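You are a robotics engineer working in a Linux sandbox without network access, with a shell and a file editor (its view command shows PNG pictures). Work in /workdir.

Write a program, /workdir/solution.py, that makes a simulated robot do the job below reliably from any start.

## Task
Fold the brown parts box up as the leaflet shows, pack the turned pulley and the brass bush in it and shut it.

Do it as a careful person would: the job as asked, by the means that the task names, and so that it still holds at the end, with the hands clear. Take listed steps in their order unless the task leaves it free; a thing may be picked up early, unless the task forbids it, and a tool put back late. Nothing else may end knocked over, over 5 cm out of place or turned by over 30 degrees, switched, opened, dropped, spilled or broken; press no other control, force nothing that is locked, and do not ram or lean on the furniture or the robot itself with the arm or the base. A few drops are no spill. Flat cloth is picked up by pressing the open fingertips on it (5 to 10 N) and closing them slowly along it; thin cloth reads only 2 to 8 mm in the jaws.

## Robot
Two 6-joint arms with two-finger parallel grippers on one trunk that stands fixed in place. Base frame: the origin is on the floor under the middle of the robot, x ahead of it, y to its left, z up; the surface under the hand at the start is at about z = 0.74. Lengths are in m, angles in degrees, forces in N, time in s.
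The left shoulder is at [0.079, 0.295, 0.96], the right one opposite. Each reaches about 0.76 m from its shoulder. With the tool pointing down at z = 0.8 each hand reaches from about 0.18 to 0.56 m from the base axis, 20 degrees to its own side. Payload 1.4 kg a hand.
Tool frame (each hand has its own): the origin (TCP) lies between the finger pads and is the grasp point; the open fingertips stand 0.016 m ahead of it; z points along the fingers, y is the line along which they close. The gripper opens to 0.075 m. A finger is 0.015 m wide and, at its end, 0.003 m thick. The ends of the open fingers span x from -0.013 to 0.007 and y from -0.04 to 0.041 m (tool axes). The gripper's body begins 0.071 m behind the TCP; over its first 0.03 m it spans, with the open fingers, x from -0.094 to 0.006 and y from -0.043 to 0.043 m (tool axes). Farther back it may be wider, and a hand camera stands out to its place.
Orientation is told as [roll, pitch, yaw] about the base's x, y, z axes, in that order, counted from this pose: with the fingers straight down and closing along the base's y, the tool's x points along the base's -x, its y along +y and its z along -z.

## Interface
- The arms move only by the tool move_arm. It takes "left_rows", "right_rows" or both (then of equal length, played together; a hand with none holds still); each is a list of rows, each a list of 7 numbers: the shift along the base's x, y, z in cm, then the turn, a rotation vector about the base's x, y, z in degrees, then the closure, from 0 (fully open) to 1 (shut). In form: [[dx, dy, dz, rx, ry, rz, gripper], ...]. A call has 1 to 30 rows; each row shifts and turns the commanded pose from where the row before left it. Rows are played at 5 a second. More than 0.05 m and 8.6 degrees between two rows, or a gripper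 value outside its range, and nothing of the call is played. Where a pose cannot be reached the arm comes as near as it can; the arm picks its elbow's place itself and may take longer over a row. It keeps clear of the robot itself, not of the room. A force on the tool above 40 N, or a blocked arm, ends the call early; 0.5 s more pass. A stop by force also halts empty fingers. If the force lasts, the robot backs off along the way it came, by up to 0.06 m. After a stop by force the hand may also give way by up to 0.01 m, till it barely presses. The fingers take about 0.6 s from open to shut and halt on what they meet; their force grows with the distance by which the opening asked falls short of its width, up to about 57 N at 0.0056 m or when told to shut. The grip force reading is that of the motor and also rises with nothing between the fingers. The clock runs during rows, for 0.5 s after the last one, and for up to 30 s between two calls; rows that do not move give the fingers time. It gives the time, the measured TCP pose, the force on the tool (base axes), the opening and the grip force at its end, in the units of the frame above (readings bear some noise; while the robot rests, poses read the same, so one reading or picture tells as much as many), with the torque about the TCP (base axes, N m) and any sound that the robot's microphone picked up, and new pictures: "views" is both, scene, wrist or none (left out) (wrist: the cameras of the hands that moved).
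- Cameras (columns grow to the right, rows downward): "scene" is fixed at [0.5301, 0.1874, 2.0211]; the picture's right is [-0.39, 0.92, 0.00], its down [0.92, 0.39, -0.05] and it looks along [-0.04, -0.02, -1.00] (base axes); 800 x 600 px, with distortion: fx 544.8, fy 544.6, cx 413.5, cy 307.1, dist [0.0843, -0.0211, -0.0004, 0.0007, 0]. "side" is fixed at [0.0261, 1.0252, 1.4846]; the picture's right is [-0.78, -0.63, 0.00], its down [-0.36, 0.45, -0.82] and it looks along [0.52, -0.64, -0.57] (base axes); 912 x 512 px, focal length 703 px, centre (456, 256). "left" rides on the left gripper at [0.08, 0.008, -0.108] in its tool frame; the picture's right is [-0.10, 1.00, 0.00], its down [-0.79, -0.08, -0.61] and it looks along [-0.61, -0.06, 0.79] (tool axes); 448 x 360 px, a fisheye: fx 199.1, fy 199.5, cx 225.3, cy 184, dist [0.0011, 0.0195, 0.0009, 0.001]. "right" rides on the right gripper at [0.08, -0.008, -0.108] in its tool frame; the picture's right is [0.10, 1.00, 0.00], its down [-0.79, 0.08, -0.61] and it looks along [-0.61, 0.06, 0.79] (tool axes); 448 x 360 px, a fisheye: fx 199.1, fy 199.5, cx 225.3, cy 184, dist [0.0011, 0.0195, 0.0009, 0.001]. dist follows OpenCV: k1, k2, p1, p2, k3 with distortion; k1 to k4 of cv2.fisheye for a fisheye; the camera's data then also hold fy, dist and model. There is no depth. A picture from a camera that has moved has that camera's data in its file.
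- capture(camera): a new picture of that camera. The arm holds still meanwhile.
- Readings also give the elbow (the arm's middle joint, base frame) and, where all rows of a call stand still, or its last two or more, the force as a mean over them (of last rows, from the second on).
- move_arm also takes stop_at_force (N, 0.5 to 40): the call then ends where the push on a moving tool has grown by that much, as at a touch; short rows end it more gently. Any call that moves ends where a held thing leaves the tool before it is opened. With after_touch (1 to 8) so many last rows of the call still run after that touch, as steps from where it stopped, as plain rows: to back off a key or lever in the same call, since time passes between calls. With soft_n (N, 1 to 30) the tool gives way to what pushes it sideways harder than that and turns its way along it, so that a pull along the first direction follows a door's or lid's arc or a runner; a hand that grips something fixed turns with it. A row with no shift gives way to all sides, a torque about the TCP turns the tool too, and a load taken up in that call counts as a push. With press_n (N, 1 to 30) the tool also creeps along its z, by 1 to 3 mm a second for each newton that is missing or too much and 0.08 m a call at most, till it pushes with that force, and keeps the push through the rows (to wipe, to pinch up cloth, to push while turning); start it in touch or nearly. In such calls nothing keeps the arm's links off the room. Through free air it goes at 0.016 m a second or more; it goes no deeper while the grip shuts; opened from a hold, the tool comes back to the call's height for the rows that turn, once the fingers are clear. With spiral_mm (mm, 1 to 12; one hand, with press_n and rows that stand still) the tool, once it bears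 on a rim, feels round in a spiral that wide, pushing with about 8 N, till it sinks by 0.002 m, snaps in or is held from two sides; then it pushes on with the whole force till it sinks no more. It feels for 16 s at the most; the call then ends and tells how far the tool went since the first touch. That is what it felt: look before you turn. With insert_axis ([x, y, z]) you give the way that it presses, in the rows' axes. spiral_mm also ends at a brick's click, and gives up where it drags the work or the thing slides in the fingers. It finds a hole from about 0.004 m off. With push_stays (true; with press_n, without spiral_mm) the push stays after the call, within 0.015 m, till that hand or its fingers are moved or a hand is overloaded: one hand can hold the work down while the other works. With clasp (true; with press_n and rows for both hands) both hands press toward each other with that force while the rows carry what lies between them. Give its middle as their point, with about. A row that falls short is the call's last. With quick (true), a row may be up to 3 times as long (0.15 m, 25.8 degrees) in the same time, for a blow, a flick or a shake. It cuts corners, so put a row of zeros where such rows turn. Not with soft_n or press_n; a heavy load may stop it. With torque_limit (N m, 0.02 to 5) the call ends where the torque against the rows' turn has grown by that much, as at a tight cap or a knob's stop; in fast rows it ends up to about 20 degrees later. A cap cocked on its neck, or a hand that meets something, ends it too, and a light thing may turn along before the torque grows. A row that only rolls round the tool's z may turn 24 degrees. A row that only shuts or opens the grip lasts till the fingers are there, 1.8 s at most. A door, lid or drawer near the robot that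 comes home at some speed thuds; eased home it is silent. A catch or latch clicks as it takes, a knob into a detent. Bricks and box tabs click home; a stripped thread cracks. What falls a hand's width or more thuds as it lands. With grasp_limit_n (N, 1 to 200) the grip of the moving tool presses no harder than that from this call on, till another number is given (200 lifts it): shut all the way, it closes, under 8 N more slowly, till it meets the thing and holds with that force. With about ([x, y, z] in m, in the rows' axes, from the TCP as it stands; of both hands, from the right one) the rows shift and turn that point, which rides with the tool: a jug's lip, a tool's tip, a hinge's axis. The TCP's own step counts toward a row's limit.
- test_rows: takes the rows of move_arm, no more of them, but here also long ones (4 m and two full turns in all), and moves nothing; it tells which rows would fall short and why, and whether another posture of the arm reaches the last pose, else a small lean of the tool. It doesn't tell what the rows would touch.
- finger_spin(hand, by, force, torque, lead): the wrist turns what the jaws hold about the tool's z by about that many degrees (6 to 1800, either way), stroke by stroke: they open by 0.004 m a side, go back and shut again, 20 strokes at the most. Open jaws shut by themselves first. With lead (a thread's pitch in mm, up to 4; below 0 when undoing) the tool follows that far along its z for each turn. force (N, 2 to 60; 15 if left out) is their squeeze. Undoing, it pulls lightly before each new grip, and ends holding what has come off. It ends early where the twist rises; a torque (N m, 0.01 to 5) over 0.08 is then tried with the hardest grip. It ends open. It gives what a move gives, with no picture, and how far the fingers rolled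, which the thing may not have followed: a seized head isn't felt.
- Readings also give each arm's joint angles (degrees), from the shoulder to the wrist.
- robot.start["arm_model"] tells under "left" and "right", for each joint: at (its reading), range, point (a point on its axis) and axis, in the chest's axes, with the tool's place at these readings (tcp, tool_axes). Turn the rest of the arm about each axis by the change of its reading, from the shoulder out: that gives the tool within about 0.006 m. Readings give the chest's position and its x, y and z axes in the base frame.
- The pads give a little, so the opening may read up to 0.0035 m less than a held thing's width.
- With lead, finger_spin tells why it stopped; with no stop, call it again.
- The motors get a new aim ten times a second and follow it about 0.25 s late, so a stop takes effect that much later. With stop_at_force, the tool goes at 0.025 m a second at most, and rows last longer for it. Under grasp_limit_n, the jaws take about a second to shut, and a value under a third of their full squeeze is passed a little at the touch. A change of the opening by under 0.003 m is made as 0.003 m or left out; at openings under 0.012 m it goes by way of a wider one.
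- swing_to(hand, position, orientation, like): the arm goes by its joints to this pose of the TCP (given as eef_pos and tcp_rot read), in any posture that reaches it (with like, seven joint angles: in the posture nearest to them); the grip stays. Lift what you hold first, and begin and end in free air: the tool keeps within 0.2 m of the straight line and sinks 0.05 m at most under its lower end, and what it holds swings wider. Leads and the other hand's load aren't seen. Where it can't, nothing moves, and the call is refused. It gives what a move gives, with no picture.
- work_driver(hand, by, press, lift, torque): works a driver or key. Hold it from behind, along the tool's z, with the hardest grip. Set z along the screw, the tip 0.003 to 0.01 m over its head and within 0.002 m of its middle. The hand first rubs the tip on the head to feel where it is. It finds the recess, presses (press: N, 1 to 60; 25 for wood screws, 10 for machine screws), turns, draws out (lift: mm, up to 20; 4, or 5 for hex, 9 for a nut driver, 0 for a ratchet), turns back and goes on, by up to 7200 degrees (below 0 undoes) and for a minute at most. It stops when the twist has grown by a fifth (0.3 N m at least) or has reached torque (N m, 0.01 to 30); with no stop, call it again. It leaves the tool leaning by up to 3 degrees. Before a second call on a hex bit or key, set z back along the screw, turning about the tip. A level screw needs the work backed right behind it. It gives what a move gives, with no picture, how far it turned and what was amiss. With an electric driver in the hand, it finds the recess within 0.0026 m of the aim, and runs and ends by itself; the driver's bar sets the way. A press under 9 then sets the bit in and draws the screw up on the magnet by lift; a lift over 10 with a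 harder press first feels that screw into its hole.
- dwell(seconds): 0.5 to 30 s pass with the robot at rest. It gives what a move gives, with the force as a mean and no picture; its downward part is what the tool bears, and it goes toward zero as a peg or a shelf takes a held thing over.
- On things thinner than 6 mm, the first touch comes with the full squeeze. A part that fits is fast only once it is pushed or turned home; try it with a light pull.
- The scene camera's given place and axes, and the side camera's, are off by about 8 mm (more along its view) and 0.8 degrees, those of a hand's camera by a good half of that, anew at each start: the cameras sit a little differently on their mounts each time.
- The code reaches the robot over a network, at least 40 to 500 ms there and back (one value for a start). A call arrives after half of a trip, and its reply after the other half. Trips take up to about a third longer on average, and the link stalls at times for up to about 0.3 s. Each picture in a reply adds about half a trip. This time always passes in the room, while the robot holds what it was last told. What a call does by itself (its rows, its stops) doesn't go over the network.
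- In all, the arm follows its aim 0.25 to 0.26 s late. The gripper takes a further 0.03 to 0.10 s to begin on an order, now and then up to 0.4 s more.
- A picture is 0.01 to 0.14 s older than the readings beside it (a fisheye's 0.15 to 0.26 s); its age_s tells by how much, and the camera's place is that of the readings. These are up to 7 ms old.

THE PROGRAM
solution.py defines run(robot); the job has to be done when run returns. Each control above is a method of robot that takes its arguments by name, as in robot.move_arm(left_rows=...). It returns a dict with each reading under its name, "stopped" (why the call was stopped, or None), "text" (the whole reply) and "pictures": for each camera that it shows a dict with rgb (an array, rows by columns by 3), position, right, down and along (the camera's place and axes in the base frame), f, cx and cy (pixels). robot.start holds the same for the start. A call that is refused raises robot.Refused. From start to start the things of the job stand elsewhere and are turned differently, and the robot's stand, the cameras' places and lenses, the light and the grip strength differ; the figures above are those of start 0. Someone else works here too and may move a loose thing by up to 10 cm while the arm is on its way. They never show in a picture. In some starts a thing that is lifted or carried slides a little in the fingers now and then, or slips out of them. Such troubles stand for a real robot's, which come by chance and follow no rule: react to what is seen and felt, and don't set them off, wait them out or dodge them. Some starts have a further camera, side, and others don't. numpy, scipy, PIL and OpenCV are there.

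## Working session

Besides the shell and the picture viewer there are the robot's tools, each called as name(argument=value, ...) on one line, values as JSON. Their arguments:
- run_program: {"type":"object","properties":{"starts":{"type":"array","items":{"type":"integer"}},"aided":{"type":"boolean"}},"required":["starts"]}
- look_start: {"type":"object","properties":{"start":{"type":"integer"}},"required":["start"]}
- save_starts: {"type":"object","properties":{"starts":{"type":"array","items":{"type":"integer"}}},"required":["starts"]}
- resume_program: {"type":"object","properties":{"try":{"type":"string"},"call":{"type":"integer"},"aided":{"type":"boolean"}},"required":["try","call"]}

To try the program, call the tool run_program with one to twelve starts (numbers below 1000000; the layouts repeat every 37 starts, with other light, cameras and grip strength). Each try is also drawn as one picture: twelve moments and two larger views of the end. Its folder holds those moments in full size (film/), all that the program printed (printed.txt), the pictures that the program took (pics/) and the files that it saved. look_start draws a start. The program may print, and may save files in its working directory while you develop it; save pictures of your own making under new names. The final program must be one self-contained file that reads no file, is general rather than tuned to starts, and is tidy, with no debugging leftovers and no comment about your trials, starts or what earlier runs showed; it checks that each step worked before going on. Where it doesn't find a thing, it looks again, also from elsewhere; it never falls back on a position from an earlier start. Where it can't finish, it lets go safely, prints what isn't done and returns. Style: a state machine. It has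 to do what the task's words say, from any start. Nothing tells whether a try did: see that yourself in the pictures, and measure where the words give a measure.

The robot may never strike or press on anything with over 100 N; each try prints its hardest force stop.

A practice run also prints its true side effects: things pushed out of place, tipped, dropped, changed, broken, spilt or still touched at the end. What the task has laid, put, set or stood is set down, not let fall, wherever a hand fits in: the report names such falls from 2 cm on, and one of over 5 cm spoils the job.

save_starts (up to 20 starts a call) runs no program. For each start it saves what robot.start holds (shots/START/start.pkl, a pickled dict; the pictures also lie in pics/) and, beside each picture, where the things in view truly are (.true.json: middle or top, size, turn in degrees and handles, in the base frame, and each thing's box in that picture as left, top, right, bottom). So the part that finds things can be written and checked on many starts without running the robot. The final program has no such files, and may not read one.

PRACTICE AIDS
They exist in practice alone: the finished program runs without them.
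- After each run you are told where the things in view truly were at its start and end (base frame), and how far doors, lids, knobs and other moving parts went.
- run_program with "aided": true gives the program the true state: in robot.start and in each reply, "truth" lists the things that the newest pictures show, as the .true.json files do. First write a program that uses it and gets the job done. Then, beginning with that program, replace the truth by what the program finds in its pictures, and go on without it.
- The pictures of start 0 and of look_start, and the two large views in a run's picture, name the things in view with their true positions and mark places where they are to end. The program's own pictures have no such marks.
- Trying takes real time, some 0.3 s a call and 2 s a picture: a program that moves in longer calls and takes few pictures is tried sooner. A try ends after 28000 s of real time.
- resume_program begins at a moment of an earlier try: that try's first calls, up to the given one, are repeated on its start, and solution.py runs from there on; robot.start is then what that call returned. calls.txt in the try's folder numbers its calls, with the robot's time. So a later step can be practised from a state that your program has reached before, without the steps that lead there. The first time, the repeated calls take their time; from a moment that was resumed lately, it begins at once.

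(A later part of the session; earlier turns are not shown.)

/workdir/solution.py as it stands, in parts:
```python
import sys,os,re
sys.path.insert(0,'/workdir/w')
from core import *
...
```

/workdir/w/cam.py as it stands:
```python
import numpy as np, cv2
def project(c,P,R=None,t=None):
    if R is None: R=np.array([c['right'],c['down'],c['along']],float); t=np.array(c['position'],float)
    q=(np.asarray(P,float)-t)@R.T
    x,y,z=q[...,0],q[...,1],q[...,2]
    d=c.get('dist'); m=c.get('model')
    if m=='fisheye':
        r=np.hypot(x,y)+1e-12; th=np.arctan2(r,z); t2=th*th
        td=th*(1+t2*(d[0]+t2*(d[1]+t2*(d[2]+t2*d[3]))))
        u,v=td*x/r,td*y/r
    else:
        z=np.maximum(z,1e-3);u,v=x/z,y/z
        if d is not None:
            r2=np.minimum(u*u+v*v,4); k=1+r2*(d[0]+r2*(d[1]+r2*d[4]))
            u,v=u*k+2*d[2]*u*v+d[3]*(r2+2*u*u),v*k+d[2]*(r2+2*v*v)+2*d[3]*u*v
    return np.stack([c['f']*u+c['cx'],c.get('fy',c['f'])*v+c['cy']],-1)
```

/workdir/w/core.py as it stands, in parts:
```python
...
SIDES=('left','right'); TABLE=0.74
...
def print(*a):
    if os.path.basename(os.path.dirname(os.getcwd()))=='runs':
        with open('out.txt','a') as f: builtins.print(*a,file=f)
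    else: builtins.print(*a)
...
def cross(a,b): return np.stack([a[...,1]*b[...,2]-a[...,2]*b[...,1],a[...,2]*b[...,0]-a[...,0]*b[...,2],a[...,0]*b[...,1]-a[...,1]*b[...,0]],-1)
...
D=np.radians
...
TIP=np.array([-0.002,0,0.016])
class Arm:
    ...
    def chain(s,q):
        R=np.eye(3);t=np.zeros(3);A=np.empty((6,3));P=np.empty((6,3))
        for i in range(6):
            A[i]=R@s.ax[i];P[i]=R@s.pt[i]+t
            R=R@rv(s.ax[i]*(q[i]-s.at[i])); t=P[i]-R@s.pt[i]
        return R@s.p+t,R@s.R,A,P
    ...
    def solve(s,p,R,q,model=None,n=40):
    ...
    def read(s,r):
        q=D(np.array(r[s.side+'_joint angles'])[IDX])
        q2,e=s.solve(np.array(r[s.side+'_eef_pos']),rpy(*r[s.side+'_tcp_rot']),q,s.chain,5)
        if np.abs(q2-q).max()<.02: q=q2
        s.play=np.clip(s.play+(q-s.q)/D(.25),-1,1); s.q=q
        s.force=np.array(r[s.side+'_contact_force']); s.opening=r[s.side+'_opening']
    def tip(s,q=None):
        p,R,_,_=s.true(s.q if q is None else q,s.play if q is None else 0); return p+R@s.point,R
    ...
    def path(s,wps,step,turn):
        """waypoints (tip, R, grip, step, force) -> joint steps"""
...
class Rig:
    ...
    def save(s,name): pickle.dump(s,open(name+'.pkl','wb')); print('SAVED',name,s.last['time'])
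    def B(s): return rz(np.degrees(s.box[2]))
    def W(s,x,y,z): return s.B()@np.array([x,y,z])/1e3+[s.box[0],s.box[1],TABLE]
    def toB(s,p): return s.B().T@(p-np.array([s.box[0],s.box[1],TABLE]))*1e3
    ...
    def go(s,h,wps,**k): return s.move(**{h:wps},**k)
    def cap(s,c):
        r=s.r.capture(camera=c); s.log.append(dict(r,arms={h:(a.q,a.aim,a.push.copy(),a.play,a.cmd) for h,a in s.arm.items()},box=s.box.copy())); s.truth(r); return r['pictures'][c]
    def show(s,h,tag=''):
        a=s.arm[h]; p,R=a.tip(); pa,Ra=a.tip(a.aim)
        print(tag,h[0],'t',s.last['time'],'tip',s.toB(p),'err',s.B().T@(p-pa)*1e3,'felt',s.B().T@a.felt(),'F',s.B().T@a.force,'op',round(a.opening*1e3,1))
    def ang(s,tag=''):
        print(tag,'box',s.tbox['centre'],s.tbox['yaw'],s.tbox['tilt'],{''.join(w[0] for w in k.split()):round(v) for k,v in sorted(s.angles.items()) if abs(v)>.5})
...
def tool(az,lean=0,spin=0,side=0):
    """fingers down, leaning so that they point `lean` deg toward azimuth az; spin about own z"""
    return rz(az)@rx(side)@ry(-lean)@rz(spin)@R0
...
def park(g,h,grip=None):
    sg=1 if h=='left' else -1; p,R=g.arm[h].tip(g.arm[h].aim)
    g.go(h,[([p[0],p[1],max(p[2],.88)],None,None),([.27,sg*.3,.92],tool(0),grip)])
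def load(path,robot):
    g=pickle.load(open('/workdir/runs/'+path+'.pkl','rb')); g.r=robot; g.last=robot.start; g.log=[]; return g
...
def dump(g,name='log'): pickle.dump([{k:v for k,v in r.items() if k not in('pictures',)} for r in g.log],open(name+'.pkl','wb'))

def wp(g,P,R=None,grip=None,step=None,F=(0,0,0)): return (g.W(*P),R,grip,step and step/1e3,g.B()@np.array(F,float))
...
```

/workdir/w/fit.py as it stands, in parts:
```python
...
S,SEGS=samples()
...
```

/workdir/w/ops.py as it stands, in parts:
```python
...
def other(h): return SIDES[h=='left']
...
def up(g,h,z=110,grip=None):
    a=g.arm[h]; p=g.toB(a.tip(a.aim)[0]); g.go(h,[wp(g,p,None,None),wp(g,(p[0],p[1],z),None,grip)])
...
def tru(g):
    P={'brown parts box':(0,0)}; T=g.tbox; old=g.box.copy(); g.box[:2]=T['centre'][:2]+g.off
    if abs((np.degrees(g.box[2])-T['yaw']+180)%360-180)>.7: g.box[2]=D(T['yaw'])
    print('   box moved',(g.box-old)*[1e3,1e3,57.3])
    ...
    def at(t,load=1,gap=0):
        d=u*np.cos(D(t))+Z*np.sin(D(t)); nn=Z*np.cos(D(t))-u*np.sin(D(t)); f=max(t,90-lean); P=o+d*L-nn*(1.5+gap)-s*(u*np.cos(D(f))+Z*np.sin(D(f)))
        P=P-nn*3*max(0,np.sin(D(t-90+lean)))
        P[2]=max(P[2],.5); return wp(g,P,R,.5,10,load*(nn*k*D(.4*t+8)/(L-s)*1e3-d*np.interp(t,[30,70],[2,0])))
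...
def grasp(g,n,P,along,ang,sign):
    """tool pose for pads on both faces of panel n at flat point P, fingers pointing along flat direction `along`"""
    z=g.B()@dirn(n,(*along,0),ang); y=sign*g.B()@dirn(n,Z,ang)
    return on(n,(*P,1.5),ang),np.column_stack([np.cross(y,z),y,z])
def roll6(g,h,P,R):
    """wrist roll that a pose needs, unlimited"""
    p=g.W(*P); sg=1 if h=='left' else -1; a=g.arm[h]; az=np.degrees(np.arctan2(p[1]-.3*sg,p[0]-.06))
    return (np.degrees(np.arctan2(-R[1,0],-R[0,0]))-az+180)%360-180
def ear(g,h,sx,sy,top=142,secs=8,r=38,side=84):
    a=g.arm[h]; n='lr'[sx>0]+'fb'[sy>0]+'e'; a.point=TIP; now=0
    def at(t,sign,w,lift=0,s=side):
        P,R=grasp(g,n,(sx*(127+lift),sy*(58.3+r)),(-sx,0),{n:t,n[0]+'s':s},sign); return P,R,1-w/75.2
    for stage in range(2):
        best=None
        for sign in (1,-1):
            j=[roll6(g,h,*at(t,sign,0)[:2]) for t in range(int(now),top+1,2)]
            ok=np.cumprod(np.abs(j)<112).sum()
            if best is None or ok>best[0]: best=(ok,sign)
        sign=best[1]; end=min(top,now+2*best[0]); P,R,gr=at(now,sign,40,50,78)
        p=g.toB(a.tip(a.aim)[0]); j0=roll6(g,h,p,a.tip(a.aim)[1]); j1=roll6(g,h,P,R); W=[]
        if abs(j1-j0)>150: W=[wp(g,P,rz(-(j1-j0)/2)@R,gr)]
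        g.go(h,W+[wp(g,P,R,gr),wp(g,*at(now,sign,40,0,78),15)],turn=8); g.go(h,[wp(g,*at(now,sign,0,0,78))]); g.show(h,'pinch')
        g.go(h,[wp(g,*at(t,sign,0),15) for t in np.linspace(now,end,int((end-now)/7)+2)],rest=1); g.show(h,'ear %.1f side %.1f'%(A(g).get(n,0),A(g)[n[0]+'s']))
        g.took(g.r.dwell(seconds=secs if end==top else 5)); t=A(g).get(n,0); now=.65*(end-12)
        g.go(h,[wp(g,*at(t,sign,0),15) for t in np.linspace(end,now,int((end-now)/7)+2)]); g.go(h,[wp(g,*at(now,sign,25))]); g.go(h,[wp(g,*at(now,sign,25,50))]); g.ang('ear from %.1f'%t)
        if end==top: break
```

```bash
cd /workdir; cat > w/collfit.py <<'E'
import sys; sys.path.insert(0,'/workdir/w')
from core import *
from scipy.optimize import least_squares
np.set_printoptions(precision=3,suppress=True,linewidth=200)
s=pickle.load(open('/workdir/shots/10/start.pkl','rb')); arm={h:Arm(h,s) for h in SIDES}
L=pickle.load(open('/workdir/runs/023_start10/coll.pkl','rb'))
def fr(h,q):
    p,R,A_,P=arm[h].chain(q); return p,R,P
def edge(o):
    k=o['k']; qs=o['qs']
    f=np.clip(max(o['short'][0]/.01,o['short'][1]/57*.15/.01),0,1.5)
    return qs[k-1][0]+(qs[k-2][0]-qs[k-1][0])*f
AA=[(fr(o['h'],edge(o)),fr(*list(o['Q'].items())[0]),o['gr']) for o in L if not o['body'] and o['why']=='the arm would meet the other arm' and 2<o['k']<30 and max(e for q,e in o['qs'])<1e-3]
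BB=[(fr(o['h'],edge(o)),o['gr']) for o in L if o['body'] and o['why']=="the arm would meet the robot's body" and 2<o['k']<30 and max(e for q,e in o['qs'])<1e-3]
def st(F): return [np.array([f[i] for f in F]) for i in range(3)]
Fa,Fb,G=st([a[0] for a in AA]),st([a[1] for a in AA]),np.array([a[2] for a in AA]); Fc,Gc=st([b[0] for b in BB]),np.array([b[1] for b in BB])
# tool spheres x,y,z,r (y mirrored when nonzero); finger spheres follow opening
x0=np.array([[-.003,0,.005,.012],[-.02,0,-.03,.025],[-.02,.025,-.085,.025],[-.07,.025,-.085,.025],[-.044,0,-.13,.04],[.085,0,-.115,.025],[.04,0,-.12,.012],[-.044,0,-.17,.04],[0,0,0,.04],[0,0,0,.045],[0,0,0,.04]]).ravel()
def spheres(F,G,x):
    p,R,P=F; S=x.reshape(-1,4); C=[];r=[]
    for i,(a,b,c,d) in enumerate(S[:8]):
        for sg in ((1,-1) if i<4 else (1,)):
            y=sg*(b+(.0376*(1-G) if i<2 else 0*G)) if i<4 else 0*G
            C.append(p+R[:,:,0]*a+R[:,:,1]*y[:,None]+R[:,:,2]*c); r.append(d)
    e=P[:,4]-P[:,3]; f=P[:,3]-P[:,2]
    C.append(P[:,4]+e*S[8,0]*10); r.append(S[8,3]); C.append(P[:,3]+e*S[9,0]*10); r.append(S[9,3])
    for t in (.2,.4,.6): C.append(P[:,3]-f*t); r.append(S[10,3])
    return np.stack(C,1),np.array(r)
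def dist(x):
    A_,r=spheres(Fa,G,x); B,_=spheres(Fb,G,x); return (np.linalg.norm(A_[:,:,None]-B[:,None],axis=3)-r[:,None]-r).reshape(len(G),-1)
def soft(d,T): m=d.min(1); return m-T*np.log(np.exp(-(d-m[:,None])/T).sum(1))
x=x0.copy()
for T in (.004,.002,.0005):
    x=least_squares(lambda x:np.r_[soft(dist(x),T),(x-x0)*.15],x,loss='soft_l1',f_scale=.003).x
d=dist(x).min(1); print(len(d),np.percentile(d,[1,5,25,50,75,95,99])*1e3); print(x.reshape(-1,4))
C,r=spheres(Fc,Gc,x)
def bd(b):
    out=[]
    for x1,z0,z1,y1 in b.reshape(-1,4):
        out.append(np.sqrt(np.maximum(C[...,0]-x1,0)**2+np.maximum(np.maximum(z0-C[...,2],C[...,2]-z1),0)**2+np.maximum(np.abs(C[...,1])-y1,0)**2)-r)
    return np.concatenate(out,1)
b0=np.array([.14,.7,.87,.4,.1,.9,1.3,.15]); b=b0.copy()
for T in (.004,.001): b=least_squares(lambda b:np.r_[soft(bd(b),T),(b-b0)*.02],b,loss='soft_l1',f_scale=.003).x
d=bd(b); print(len(d),np.percentile(d.min(1),[1,5,25,50,75,95,99])*1e3,b,np.bincount(d.argmin(1)))
E
python3 w/collfit.py
```

```text
680 [-17.811 -11.03   -3.781  -0.039   3.868  13.149  20.295]
[[ 0.008  0.017  0.005  0.014]
 [-0.015 -0.004 -0.069  0.005]
 [-0.008  0.071 -0.061  0.01 ]
 [-0.092  0.042 -0.077  0.008]
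 [-0.029 -0.    -0.142  0.027]
 [ 0.11  -0.    -0.113  0.003]
 [ 0.032  0.    -0.105  0.007]
 [-0.043  0.    -0.161  0.043]
 [ 0.009 -0.    -0.     0.046]
 [ 0.02   0.     0.     0.057]
 [ 0.     0.     0.     0.016]]
263 [-13.716 -13.716  -7.951  -2.033   4.452  16.928  36.74 ] [ 0.157  0.7    0.882  0.429 -0.037  0.9    1.3    0.15 ] [55 56  0  0 52 45  8  7  0 32  2  6]
```

```bash
cd /workdir; python3 - <<'E'
s=open('w/collfit.py').read()
a=s.index("x0=np.array"); b=s.index("def dist(x)")
s=s[:a]+'''x0=np.array([[-.003,0,.005,.012],[-.025,.005,-.035,.022],[-.005,.03,-.08,.02],[-.08,.03,-.08,.02],[-.04,.035,-.085,.02],[-.044,0,-.13,.04],[.095,0,-.115,.02],[.04,0,-.12,.012],[-.044,0,-.165,.04],[-.08,0,-.15,.02],[0,0,0,.04],[0,0,0,.045],[.1,0,0,.04],[0,0,0,.03]]).ravel()
def spheres(F,G,x):
    p,R,P=F; S=x.reshape(-1,4); C=[];r=[]
    for i,(a,b,c,d) in enumerate(S[:10]):
        for sg in ((1,-1) if i<5 else (1,)):
            y=sg*(b+(.0376*(1-G) if i<2 else 0*G)) if i<5 else 0*G
            C.append(p+R[:,:,0]*a+R[:,:,1]*y[:,None]+R[:,:,2]*c); r.append(d)
    e=P[:,4]-P[:,3]; f=P[:,3]-P[:,2]; e=e/np.linalg.norm(e,axis=1)[:,None]; y=np.cross(f,Z_); y/=np.linalg.norm(y,axis=1)[:,None]; n=np.cross(e,y)
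    for k,o in ((10,4),(11,3),(12,4)): C.append(P[:,o]+e*S[k,0]*(1 if k<12 else .1)+n*S[k,2]); r.append(S[k,3])
    for t in (.15,.3,.5): C.append(P[:,3]-f*t); r.append(S[13,3])
    return np.stack(C,1),np.array(r)
Z_=np.array([0,0,1.])
x0[12*4+2]=.04; x0[10*4+2]=-.02
'''+s[b:]
s=s.replace("(x-x0)*.15","(x-x0)*.2").replace("for T in (.004,.002,.0005)","for T in (.002,.0005)")
s+='''
d=dist(x); k=d.argmin(1); n=int(d.shape[1]**.5); print(np.bincount(np.r_[k//n,k%n]))
for gr in (0,.5,1): print(gr,np.percentile(d.min(1)[G==gr],[1,5,25,50,75,95,99])*1e3)
'''
open('w/collfit.py','w').write(s)
E
python3 w/collfit.py
```

```text
680 [-8.74  -6.928 -2.535 -0.049  2.679  8.629 13.552]
[[-0.004 -0.016  0.054  0.009]
 [-0.037  0.01  -0.043  0.005]
 [ 0.006  0.066 -0.072  0.006]
 [-0.087  0.056 -0.066  0.01 ]
 [-0.048  0.043 -0.09   0.007]
 [-0.045  0.    -0.155  0.032]
 [ 0.093  0.    -0.126  0.009]
 [ 0.037 -0.    -0.123  0.006]
 [-0.045  0.    -0.175  0.034]
 [-0.097 -0.    -0.112  0.006]
 [ 0.01  -0.    -0.026  0.035]
 [ 0.009  0.     0.001  0.05 ]
 [ 0.099 -0.     0.036  0.014]
 [ 0.     0.     0.     0.025]]
263 [-13.386  -9.288  -5.466  -1.055   3.071  11.616  17.702] [0.158 0.7   0.889 0.442 0.189 1.183 1.3   0.363] [30 14  0  1 50 46 17 19  0  0  2 36  0  1  1  0  0  0  0  0  0  0  0  0  0  0  0  0  0  0  0  0  0  0  0  0  0  3  0  0  0 43]
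[ 10   4   3   4  21  31  35  48  17  19  75  90  22  63  31 722 152   1   0   8   4]
0 [-9.595 -7.85  -2.8   -0.317  2.438  6.948 11.648]
0.5 [-8.449 -6.326 -2.643 -0.074  2.432  9.68  15.655]
1 [-8.504 -6.72  -2.271  0.03   3.069  8.438 12.33 ]
```

```bash
cd /workdir
cat >> w/ops.py <<'E'
SPH=np.array([[-.002,0,.008,.006],[-.037,.01,-.043,.005],[-.037,-.01,-.043,.005],[.006,.066,-.072,.006],[.006,-.066,-.072,.006],[-.087,.056,-.066,.01],[-.087,-.056,-.066,.01],[-.048,.043,-.09,.007],[-.048,-.043,-.09,.007],[-.045,0,-.155,.032],[.093,0,-.126,.009],[.037,0,-.123,.006],[-.045,0,-.175,.034],[-.097,0,-.112,.006]])
RAD=np.r_[SPH[:,3],.035,.05,.025,.025,.025]
def balls(a,q):
    p,R,_,P=a.chain(q); f=P[3]-P[2]; e=(P[4]-P[3])/.084; y=np.cross(f,Z); n=np.cross(e,y/np.linalg.norm(y))
    return np.vstack([p+SPH[:,:3]@R.T,P[4]+.01*e-.026*n,P[3]+.009*e,P[3]-.15*f,P[3]-.3*f,P[3]-.5*f])
def clear(g,Q):
    B={h:balls(g.arm[h],Q.get(h,g.arm[h].aim)) for h in SIDES}
    d=(np.linalg.norm(B['left'][:,None]-B['right'],axis=2)-RAD[:,None]-RAD).min()
    return d,min((np.hypot(np.maximum(C[:,0]-.158,0),np.maximum(C[:,2]-.889,0))-RAD).min() for C in B.values())
_play=Rig.play
def play(s,paths,*a,**k):
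    n=max(len(p) for p in paths.values()); c=np.array([clear(s,{h:p[min(i,len(p)-1)][0] for h,p in paths.items()}) for i in range(n)]).min(0)
    if c.min()<.012: print('!! clearance',c*1e3)
    r=_play(s,paths,*a,**k)
    if 'out of reach' in r['text']: raise RuntimeError('short')
    return r
Rig.play=play
def head(g,h,psi,lean=0,toward=0):
    """heading psi, fingers pointing lean deg toward azimuth `toward` (both in box axes, deg from X)"""
    t=np.array([np.sin(D(toward)),-np.cos(D(toward)),0]); return g.B()@rv(t*D(lean))@rz(psi)@R0
def turn_to(g,h,P,R,grip=None):
    a=g.arm[h]; p,R0_=a.tip(a.aim); j0=roll6(g,h,g.toB(p),R0_); j1=roll6(g,h,P,R)
    return ([wp(g,(g.toB(p)+P)/2,rz(-(j1-j0)/2)@R,grip)] if abs(j1-j0)>110 else [])+[wp(g,P,R,grip)]
def hold2(g,h,P,R,F=18,z=3):
    a=g.arm[h]; a.point=TIP
    g.go(h,turn_to(g,h,(*P,110),R,1)+[wp(g,(*P,z+12),R,1,20),wp(g,(*P,z),R,1,5),wp(g,(*P,z),R,1,5,(0,0,-F))],rest=1,turn=8); g.show(h,'hold')
def pick(g,h,p,R,z=.004):
    a=g.arm[h]; a.point=TIP; p=np.array([p[0],p[1],TABLE+z])
    g.go(h,[(p+Z*.1,R,0),(p+Z*.03,R,0,.02),(p,R,0,.008)],rest=1); g.go(h,[(p,R,1)]); print('pick',a.opening); g.go(h,[(p+Z*.1,R,1,.015)])
def put(g,h,p,R,z=.004):
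    a=g.arm[h]; p=np.array([p[0],p[1],TABLE+z]); w=1-(a.opening+.012)/.0752
    g.go(h,[(p+Z*.1,R,1),(p+Z*.02,R,1,.02),(p,R,1,.005)],rest=1); g.go(h,[(p,R,w)]); g.go(h,[(p+Z*.1,R,w,.015)])
def carry(g,h,n,P,along,ang,path):
    a=g.arm[h]; a.point=TIP; old=g.box.copy(); best=None
    for sign in (1,-1):
        j=[]
        for b in [old]+path: g.box=np.array(b); j.append(abs(roll6(g,h,*grasp(g,n,P,along,ang,sign))))
        if best is None or max(j)<best[0]: best=(max(j),sign)
    g.box=old; T,R=grasp(g,n,P,along,ang,best[1]); back=-g.B().T@R[:,2]
    g.go(h,turn_to(g,h,T+back*60,R,.45)+[wp(g,T,R,.45,15)],turn=8); g.go(h,[wp(g,T,R,1)]); g.show(h,'carry'); W=[]
    for b0,b1 in zip([old]+path,path):
        b0,b1=np.array(b0),np.array(b1)
        for t in np.linspace(0,1,int(max(np.linalg.norm((b1-b0)[:2])/.015,abs(b1[2]-b0[2])/D(4)))+2)[1:]:
            g.box=b0+(b1-b0)*t; T,R=grasp(g,n,P,along,ang,best[1]); W.append(wp(g,T+Z,R,1))
    g.go(h,W,rest=1); g.go(h,[wp(g,T,R,.7)]); g.go(h,[wp(g,T+back*60,R,.7,15)]); tru(g)
E
python3 - <<'E'
s=open('/workdir/w/ops.py').read()
a=s.index("        p=g.toB(a.tip(a.aim)[0]); j0=roll6"); b=s.index("g.go(h,[wp(g,*at(now,sign,0,0,78))])")
s=s[:a]+"        g.go(h,turn_to(g,h,P,R,gr)+[wp(g,*at(now,sign,40,0,78),15)],turn=8); "+s[b:]
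s=s.replace("np.abs(j)<112","np.abs(j)<108")
open('/workdir/w/ops.py','w').write(s)
E
cat > solution.py <<'E'
import sys,os
sys.path.insert(0,'/workdir/w')
from ops import *
def run(robot):
    g=load('019_start10/sides',robot)
    for p,q in (((.46,-.23),(.44,-.37)),((.417,-.137),(.35,-.37))):
        pick(g,'right',p+g.off,tool(0)); put(g,'right',q,tool(0))
    carry(g,'right','rs',(127,0),(-1,0),{'rs':78},[(.385,0,D(-90))])
    for h,sx in (('right',1),('left',-1)):
        for sy in (-1,1):
            o=other(h); hold2(g,o,(-sx*70,-sy*100),head(g,o,0 if sx>0 else 180,15,0 if sx>0 else 180),12); tru(g)
            ear(g,h,sx,sy); tru(g); up(g,o)
        park(g,h)
    park(g,'right'); g.save('ears'); g.cap('side'); dump(g)
E
```

```text
(no output)
```

resume_program(try="019_start10", call=43, aided=true)

```text
start 10: the program crashed; ended at 245 s after 34 calls; force stops 0; side effects: none; picture: runs/024_start10/film.png
truly, at the start (base frame, m): brown parts box middle [0.341, 0.069, 0.741], turned -101.0 degrees; turned pulley middle [0.417, -0.137, 0.748], turned 157.0 degrees; brown parts box inside top [0.343, 0.068, 0.743], turned -101.0 degrees; brass bush middle [0.46, -0.23, 0.749], turned 157.0 degrees; brown parts box right back ear middle [0.405, -0.066, 0.741], turned to 0.0 degrees (shut 90.0, open 0.0); brown parts box right side middle [0.319, -0.05, 0.741], turned to -0.0 degrees (shut 90.0, open 0.0); brown parts box front wall middle [0.252, 0.085, 0.741], turned to -0.0 degrees (shut 90.0, open 0.0); brown parts box left side middle [0.364, 0.187, 0.741], turned to -0.0 degrees (shut 90.0, open 0.0); brown parts box wall top middle [0.22, 0.091, 0.741], turned to -0.0 degrees (shut 90.0, open 0.0); brown parts box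 left front ear middle [0.277, 0.203, 0.741], turned to -0.0 degrees (shut 90.0, open 0.0); brown parts box right lid wing middle [0.498, -0.07, 0.741], turned to 0.0 degrees (shut 90.0, open 0.0); brown parts box right front ear middle [0.233, -0.034, 0.741], turned to -0.0 degrees (shut 90.0, open 0.0); brown parts box back wall middle [0.431, 0.052, 0.741], turned to -0.0 degrees (shut 90.0, open 0.0); brown parts box inner wall middle [0.189, 0.097, 0.741], turned to -0.0 degrees (shut 90.0, open 0.0); brown parts box left back ear middle [0.45, 0.171, 0.741], turned to 0.0 degrees (shut 90.0, open 0.0); brown parts box lid middle [0.515, 0.036, 0.741], turned to -0.0 degrees (shut 90.0, open 0.0)
truly, at the end (base frame, m): brown parts box middle [0.381, -0.001, 0.742], turned -93.0 degrees; turned pulley middle [0.342, -0.373, 0.748], turned 157.0 degrees; brown parts box inside top [0.382, -0.002, 0.743], turned -93.0 degrees; brass bush middle [0.434, -0.376, 0.749], turned 157.0 degrees; brown parts box right front ear middle [0.315, -0.067, 0.776], turned to 83.5 degrees (shut 90.0, open 0.0); brown parts box left side middle [0.386, 0.096, 0.77], turned to 77.7 degrees (shut 90.0, open 0.0); brown parts box right side middle [0.375, -0.099, 0.77], turned to 78.0 degrees (shut 90.0, open 0.0); brown parts box left back ear middle [0.474, 0.091, 0.77], turned to 0.0 degrees (shut 90.0, open 0.0); brown parts box front wall middle [0.29, 0.004, 0.742], turned to 0.1 degrees (shut 90.0, open 0.0); brown parts box left front ear middle [0.299, 0.101, 0.77], turned to 0.0 degrees (shut 90.0, open 0.0); brown parts box wall top middle [0.258, 0.005, 0.742], turned to 0.0 degrees (shut 90.0, open 0.0); brown parts box inner wall middle [0.226, 0.007, 0.742], turned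 to -0.0 degrees (shut 90.0, open 0.0); brown parts box back wall middle [0.471, -0.007, 0.742], turned to -0.0 degrees (shut 90.0, open 0.0); brown parts box right back ear middle [0.463, -0.104, 0.77], turned to 0.1 degrees (shut 90.0, open 0.0); brown parts box left lid wing middle [0.566, 0.096, 0.742], turned to 0.3 degrees (shut 90.0, open 0.0); brown parts box lid middle [0.557, -0.011, 0.742], turned to 0.3 degrees (shut 90.0, open 0.0)
truly, parts that move: brown parts box right back ear turns from 90 (shut) to 0 (open) degrees: 0 at the start, 0 to 0.1 on the way, 0.1 at the end; brown parts box right side turns from 90 (shut) to 0 (open) degrees: -0 at the start, -0 to 83 on the way, 78 at the end; brown parts box front wall turns from 90 (shut) to 0 (open) degrees: -0 at the start, -0 to 0.1 on the way, 0.1 at the end; brown parts box left side turns from 90 (shut) to 0 (open) degrees: -0 at the start, -0 to 77.9 on the way, 77.7 at the end; brown parts box wall top turns from 90 (shut) to 0 (open) degrees: -0 at the start, -0 to -0 on the way, 0 at the end; brown parts box left front ear turns from 90 (shut) to 0 (open) degrees: -0 at the start, -0 to -0 on the way, 0 at the end; brown parts box right lid wing turns from 90 (shut) to 0 (open) degrees: 0 at the start, 0 to 0 on the way, 0 at the end; brown parts box right front ear turns from 90 (shut) to 0 (open) degrees: -0 at the start, -0 to 141.1 on the way, 83.5 at the end
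Traceback (most recent call last):
  File "solution.py", line 11, in run
    o=other(h); hold2(g,o,(-sx*70,-sy*100),head(g,o,0 if sx>0 else 180,15,0 if sx>0 else 180),12); tru(g)
                ~~~~~^^^^^^^^^^^^^^^^^^^^^^^^^^^^^^^^^^^^^^^^^^^^^^^^^^^^^^^^^^^^^^^^^^^^^^^^^^^^
  File "/workdir/w/ops.py", line 92, in hold2
    g.go(h,turn_to(g,h,(*P,110),R,1)+[wp(g,(*P,z+12),R,1,20),wp(g,(*P,z),R,1,5),wp(g,(*P,z),R,1,5,(0,0,-F))],rest=1,turn=8); g.show(h,'hold')
    ~~~~^^^^^^^^^^^^^^^^^^^^^^^^^^^^^^^^^^^^^^^^^^^^^^^^^^^^^^^^^^^^^^^^^^^^^^^^^^^^^^^^^^^^^^^^^^^^^^^^^^^^^^^^^^^^^^^^^^^
  File "/workdir/w/core.py", line 141, in go
    def go(s,h,wps,**k): return s.move(**{h:wps},**k)
                                ~~~~~~^^^^^^^^^^^^^^^
  File "/workdir/w/core.py", line 140, in move
    return s.play({h:s.arm[h].path(w,step,turn) for h,w in(('left',left),('right',right)) if w},**k)
           ~~~~~~^^^^^^^^^^^^^^^^^^^^^^^^^^^^^^^^^^^^^^^^^^^^^^^^^^^^^^^^^^^^^^^^^^^^^^^^^^^^^^^^^^^
  File "/workdir/w/ops.py", line 81, in play
    if 'out of reach' in r['text']: raise RuntimeError('short')
                                    ^^^^^^^^^^^^^^^^^^^^^^^^^^^
RuntimeError: short
```

```bash
/workdir/w/o | cut -c1-170
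```

```text
== runs/024_start10
pick 0.0367
pick 0.0543
carry r t 187.9 tip [99.7  2.3 36.4] err [0.8 2.3 0.1] felt [ 0.1 -0.2 -0.4] F [0.  1.  4.4] op 2.2
   box moved [ 0.6 -1.  -2. ]
hold l t 198.5 tip [-71.8  98.7   2.8] err [-1.8 -1.3 -0.2] felt [  0.1   0.3 -12.5] F [-0.   0.5 12.7] op 0.0
   box moved [0. 0. 0.]
pinch r t 201.9 tip [100.6 -95.9  34.8] err [ 1.7  0.4 -1.4] felt [ 0.1 -0.3 -0.5] F [0.1 0.2 5. ] op 2.2
ear 64.7 side 82.7 r t 205.0 tip [ 59.3 -71.1  42.1] err [-1.9  3.8  1.7] felt [-0.2 -0.4 -2.6] F [-2.1  2.1 -2.2] op 2.2
ear from 65.3 box [0.383, -0.005, 0.742] -92.0 0 {'ls': 78, 'rfe': 36, 'rs': 78}
pinch r t 222.5 tip [ 78.6 -85.7  40.6] err [0.4 4.2 0. ] felt [ 0.4 -1.3  2.2] F [ 0.5 -0.2  1.8] op 2.0
!! clearance [ 7.5 22.1]
ear 140.2 side 80.5 r t 226.8 tip [ 68.2 -29.6  40.3] err [-3.7 -1.2  1.1] felt [ 0.5  0.1 -0.5] F [ 1.  -0.7 -1.5] op 2.2
!! clearance [ 7.5 89.8]
ear from 141.1 box [0.381, -0.002, 0.742] -93.0 0 {'ls': 78, 'rfe': 84, 'rs': 78}
   box moved [-2.  3. -1.]
!! clearance [-26.6  54.9]
   >> 244.5 ['left hand out of reach, approached as far as the arm can: row 4 (row 4: the arm would meet the other arm; short by 0.028 m and 0.0 degrees)']
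                                ~~~~~~^^^^^^^^^^^^^^^
  File "/workdir/w/core.py", line 140, in move
    return s.play({h:s.arm[h].path(w,step,turn) for h,w in(('left',left),('right',right)) if w},**k)
           ~~~~~~^^^^^^^^^^^^^^^^^^^^^^^^^^^^^^^^^^^^^^^^^^^^^^^^^^^^^^^^^^^^^^^^^^^^^^^^^^^^^^^^^^^
  File "/workdir/w/ops.py", line 81, in play
    if 'out of reach' in r['text']: raise RuntimeError('short')
                                    ^^^^^^^^^^^^^^^^^^^^^^^^^^^
RuntimeError: short
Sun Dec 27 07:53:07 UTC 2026
```

```bash
cd /workdir; cat >> w/ops.py <<'E'
def ik(g,h,p,R):
    a=g.arm[h]; sg=1 if h=='left' else -1; w=p-.2*R[:,2]-.044*R[:,0]; az=np.arctan2(w[1]-.3*sg,w[0]-.06)
    j=(np.arctan2(-R[1,0],-R[0,0])-az+np.pi)%(2*np.pi)-np.pi
    q=np.array([-az,D(40),D(100),D(45),D(90),np.clip(j,-2,2)]); return a.solve(p-R@a.point,R,q,n=80)
def fly(g,h,p,R,grip=None,**k):
    a=g.arm[h]; q,e=ik(g,h,np.array(p,float),R)
    if e>.002: print('!! fly',h,e,np.degrees(q))
    n=int(np.abs(q-a.aim).max()/D(6))+2; q0=a.aim; grip=a.grip if grip is None else grip
    return g.play({h:[(q0+(q-q0)*t,grip,np.zeros(3)) for t in np.linspace(0,1,n)[1:]]},**k)
def turn_to(g,h,P,R,grip=None):
    P=np.array(P,float); fly(g,h,g.W(P[0],P[1],max(P[2],110)),R,grip); return [wp(g,P,R,grip)]
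def home(g,h):
    up(g,h,max(120,g.toB(g.arm[h].tip()[0])[2])); g.arm[h].point=TIP; fly(g,h,(.3,.28 if h=='left' else -.28,.9),tool(0))
E
cat > /tmp/k.py <<'E'
import sys; sys.path.insert(0,'/workdir/w')
from ops import *
g=pickle.load(open('runs/019_start10/sides.pkl','rb'))
for h in SIDES:
  for psi in (-90,0,60):
    q,e=ik(g,h,np.array([.35,0,.76]),rz(psi)@R0); print(h,psi,np.degrees(q),e)
E
python3 /tmp/k.py
cat > solution.py <<'E'
import sys,os
sys.path.insert(0,'/workdir/w')
from ops import *
def run(robot):
    g=load('019_start10/sides',robot)
    for p,q in (((.46,-.23),(.44,-.37)),((.417,-.137),(.35,-.37))):
        pick(g,'right',p+g.off,tool(0)); put(g,'right',q,tool(0))
    carry(g,'right','rs',(127,0),(-1,0),{'rs':78},[(.385,0,D(-90))]); home(g,'right')
    for h,sx in (('right',1),('left',-1)):
        for sy in (-1,1):
            o=other(h); hold2(g,o,(-sx*70,-sy*100),head(g,o,0 if sx>0 else 180,20,0 if sx>0 else 180),18); tru(g)
            ear(g,h,sx,sy); tru(g); home(g,h); home(g,o)
    carry(g,'right','rs',(127,0),(-1,0),{'rs':78},[(.37,-.04,D(-90)),(.35,-.06,D(0))]); home(g,'right')
    g.ang();g.save('ears'); g.cap('side'); dump(g)
E
```

```text
left -90 [ 50.8  49.8  79.7  49.8  89.8 -41.6] 8.985098678580426e-07
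left 0 [43.3 49.7 80.1 49.6 89.8 40.8] 1.012496648072552e-06
left 60 [41.5 42.  94.7 42.8 89.9 99. ] 6.360212437661827e-07
right -90 [ 39.3  41.   96.9  43.6  90.6 116.9] 0.051152848871396935
right 0 [43.4 52.7 74.7 54.2 90.7 45.4] 1.4904884187356361e-06
right 60 [49.1 51.3 77.3 53.  90.6 -8.9] 2.5893111516524214e-06
```

```bash
cd /workdir; sed -i 's/q=np.array(\[-az,D(40),D(100),D(45),D(90),np.clip(j,-2,2)\])/q=np.array([-sg*az,D(45),D(90),D(45),D(90),np.clip(sg*j,-2,2)])/' w/ops.py; python3 /tmp/k.py | head -3
```

```text
left -90 [ 50.8  49.8  79.7  49.8  89.8 -41.6] 2.404500546498377e-05
left 0 [43.3 49.7 80.1 49.6 89.8 40.8] 2.6928697730675425e-05
left 60 [41.5 42.  94.7 42.8 89.9 99. ] 1.0617255107002907e-05
```

resume_program(try="019_start10", call=43, aided=true)

```text
start 10: the program ran to its end; ended at 443 s after 109 calls; force stops 0; side effects: none; picture: runs/025_start10/film.png
truly, at the start (base frame, m): brown parts box middle [0.341, 0.069, 0.741], turned -101.0 degrees; turned pulley middle [0.417, -0.137, 0.748], turned 157.0 degrees; brown parts box inside top [0.343, 0.068, 0.743], turned -101.0 degrees; brass bush middle [0.46, -0.23, 0.749], turned 157.0 degrees; brown parts box right back ear middle [0.405, -0.066, 0.741], turned to 0.0 degrees (shut 90.0, open 0.0); brown parts box right side middle [0.319, -0.05, 0.741], turned to -0.0 degrees (shut 90.0, open 0.0); brown parts box front wall middle [0.252, 0.085, 0.741], turned to -0.0 degrees (shut 90.0, open 0.0); brown parts box left side middle [0.364, 0.187, 0.741], turned to -0.0 degrees (shut 90.0, open 0.0); brown parts box wall top middle [0.22, 0.091, 0.741], turned to -0.0 degrees (shut 90.0, open 0.0); brown parts box left front ear middle [0.277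, 0.203, 0.741], turned to -0.0 degrees (shut 90.0, open 0.0); brown parts box right lid wing middle [0.498, -0.07, 0.741], turned to 0.0 degrees (shut 90.0, open 0.0); brown parts box right front ear middle [0.233, -0.034, 0.741], turned to -0.0 degrees (shut 90.0, open 0.0); brown parts box back wall middle [0.431, 0.052, 0.741], turned to -0.0 degrees (shut 90.0, open 0.0); brown parts box inner wall middle [0.189, 0.097, 0.741], turned to -0.0 degrees (shut 90.0, open 0.0); brown parts box left back ear middle [0.45, 0.171, 0.741], turned to 0.0 degrees (shut 90.0, open 0.0); brown parts box lid middle [0.515, 0.036, 0.741], turned to -0.0 degrees (shut 90.0, open 0.0)
truly, at the end (base frame, m): brown parts box middle [0.361, -0.059, 0.742], turned 1.0 degrees; turned pulley middle [0.342, -0.373, 0.748], turned 157.0 degrees; brown parts box inside top [0.361, -0.057, 0.743], turned 1.0 degrees; brass bush middle [0.434, -0.376, 0.749], turned 157.0 degrees; brown parts box inner wall middle [0.365, -0.214, 0.742], turned to -0.0 degrees (shut 90.0, open 0.0); brown parts box lid flap middle [0.356, 0.198, 0.742], turned to 0.0 degrees (shut 90.0, open 0.0); brown parts box left front ear middle [0.294, -0.122, 0.776], turned to 82.9 degrees (shut 90.0, open 0.0); brown parts box wall top middle [0.364, -0.182, 0.742], turned to 1.0 degrees (shut 90.0, open 0.0); brown parts box front wall middle [0.363, -0.15, 0.742], turned to 0.0 degrees (shut 90.0, open 0.0); brown parts box left lid wing middle [0.249, 0.118, 0.742], turned to 0.3 degrees (shut 90.0, open 0.0); brown parts box lid middle [0.357, 0.117, 0.741], turned to 0.2 degrees (shut 90.0, open 0.0); brown parts box right front ear middle [0.434, -0.119, 0.778], turned to 83.8 degrees (shut 90.0, open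 0.0); brown parts box left side middle [0.264, -0.061, 0.77], turned to 78.2 degrees (shut 90.0, open 0.0); brown parts box right lid wing middle [0.465, 0.122, 0.742], turned to 0.3 degrees (shut 90.0, open 0.0); brown parts box back wall middle [0.359, 0.032, 0.742], turned to -0.2 degrees (shut 90.0, open 0.0); brown parts box left back ear middle [0.291, 0.001, 0.776], turned to 83.1 degrees (shut 90.0, open 0.0)
truly, parts that move: brown parts box right back ear turns from 90 (shut) to 0 (open) degrees: 0 at the start, -1.7 to 140.7 on the way, 83 at the end; brown parts box right side turns from 90 (shut) to 0 (open) degrees: -0 at the start, -0 to 84.2 on the way, 73.3 at the end; brown parts box front wall turns from 90 (shut) to 0 (open) degrees: -0 at the start, -0.2 to 1.2 on the way, 0 at the end; brown parts box left side turns from 90 (shut) to 0 (open) degrees: -0 at the start, -0 to 85 on the way, 78.2 at the end; brown parts box wall top turns from 90 (shut) to 0 (open) degrees: -0 at the start, -0 to 1.2 on the way, 1 at the end; brown parts box left front ear turns from 90 (shut) to 0 (open) degrees: -0 at the start, -1.2 to 140.4 on the way, 82.9 at the end; brown parts box right lid wing turns from 90 (shut) to 0 (open) degrees: 0 at the start, 0 to 0.3 on the way, 0.3 at the end; brown parts box right front ear turns from 90 (shut) to 0 (open) degrees: -0 at the start, -0 to 141.8 on the way, 83.8 at the end
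```

```bash
/workdir/w/o | cut -c1-170 | grep -v "^pinch\|^hold"
```

```text
== runs/025_start10
pick 0.0367
pick 0.0543
carry r t 188.5 tip [99.6  2.7 34.9] err [ 0.7  2.7 -1.4] felt [ 0.5 -0.3  0.8] F [-0.3 -0.2  3.9] op 2.2
   box moved [ 0.6 -2.  -1. ]
   box moved [0. 0. 0.]
ear 64.1 side 82.9 r t 210.7 tip [ 60.3 -71.6  41.6] err [-0.9  3.4  1.2] felt [-0.1 -0.5 -2.3] F [-0.9  0.7 -1.1] op 2.2
ear from 64.7 box [0.383, -0.006, 0.742] -91.0 0 {'ls': 78, 'rfe': 35, 'rs': 78}
!! clearance [ 9.  23.3]
ear 141.0 side 82.1 r t 234.0 tip [ 70.4 -27.5  39.5] err [-1.5  0.8  0.3] felt [ 0.1 -0.2 -0.3] F [ 2.2  0.  -0.6] op 2.2
!! clearance [ 8.5 91.1]
ear from 141.8 box [0.382, -0.005, 0.742] -92.0 0 {'ls': 78, 'rfe': 84, 'rs': 78}
   box moved [-1.  1. -1.]
   box moved [0. 0. 0.]
!! clearance [10. 56.]
ear 140.2 side 84.1 r t 278.2 tip [72.4 32.3 42.8] err [0.5 4.  3.5] felt [-0.1 -0.3 -0.8] F [-1.3  2.3  0.9] op 2.2
!! clearance [10.2 56. ]
ear from 140.7 box [0.382, -0.005, 0.742] -92.0 0 {'bw': -1, 'ls': 76, 'rbe': 83, 'rfe': 84, 'rs': 78, 'wt': 1}
   box moved [0. 0. 0.]
   box moved [0. 0. 0.]
ear 66.1 side 83.9 l t 318.3 tip [-60.8 -71.3  41.8] err [-0.7  1.2  1.3] felt [ 0.8 -0.  -2.6] F [0.5 0.9 0. ] op 2.2
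ear from 66.7 box [0.382, -0.005, 0.742] -92.0 0 {'lfe': 36, 'ls': 78, 'rbe': 83, 'rfe': 84, 'rs': 78, 'wt': 1}
ear 139.7 side 83.7 l t 341.8 tip [-72.1 -31.   40. ] err [-0.2 -2.6  0.7] felt [ 0.2  0.3 -1. ] F [-1.5 -1.7 -0.8] op 2.2
ear from 140.4 box [0.382, -0.005, 0.742] -92.0 0 {'lfe': 83, 'ls': 78, 'rbe': 83, 'rfe': 84, 'rs': 78, 'wt': 1}
   box moved [0. 0. 0.]
   box moved [0. 0. 0.]
ear 140.0 side 83.7 l t 385.5 tip [-73.   28.4  40.8] err [-2.1 -0.8  1.4] felt [ 0.3  0.2 -1.1] F [ 1.4 -1.3  1.2] op 2.2
ear from 140.7 box [0.382, -0.005, 0.742] -92.0 0 {'lbe': 82, 'lfe': 83, 'ls': 79, 'rbe': 83, 'rfe': 84, 'rs': 78, 'wt': 1}
ear 139.3 side 84.7 l t 403.0 tip [-73.4  32.2  40.4] err [-2.9  2.6  1. ] felt [ 0.5 -0.  -0.8] F [1.5 2.8 1. ] op 2.0
ear from 140.2 box [0.383, -0.005, 0.742] -92.0 0 {'lbe': 83, 'lfe': 83, 'ls': 79, 'rbe': 83, 'rfe': 84, 'rs': 78, 'wt': 1}
   box moved [1. 0. 0.]
carry r t 428.4 tip [101.4   0.8  36.3] err [2.5 0.9 0. ] felt [-0.2 -0.3 -1.4] F [ 1.1 -1.   3.8] op 2.2
!! reach right 2.7 [ 33.   73.8  30.7  86.9  84.2 -55.7]
!! reach right 42.4 [ 32.2  80.5   3.1  86.9  84.3 -56.4]
   box moved [13.6  5.   1. ]
!! reach right 24.3 [ 32.2  69.3  19.3  81.8  84.3 -56.4]
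 box [0.361, -0.059, 0.742] 1.0 0 {'lbe': 83, 'lfe': 83, 'ls': 78, 'rbe': 83, 'rfe': 84, 'rs': 73, 'wt': 1}
SAVED ears 442.8
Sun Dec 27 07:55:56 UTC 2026
```

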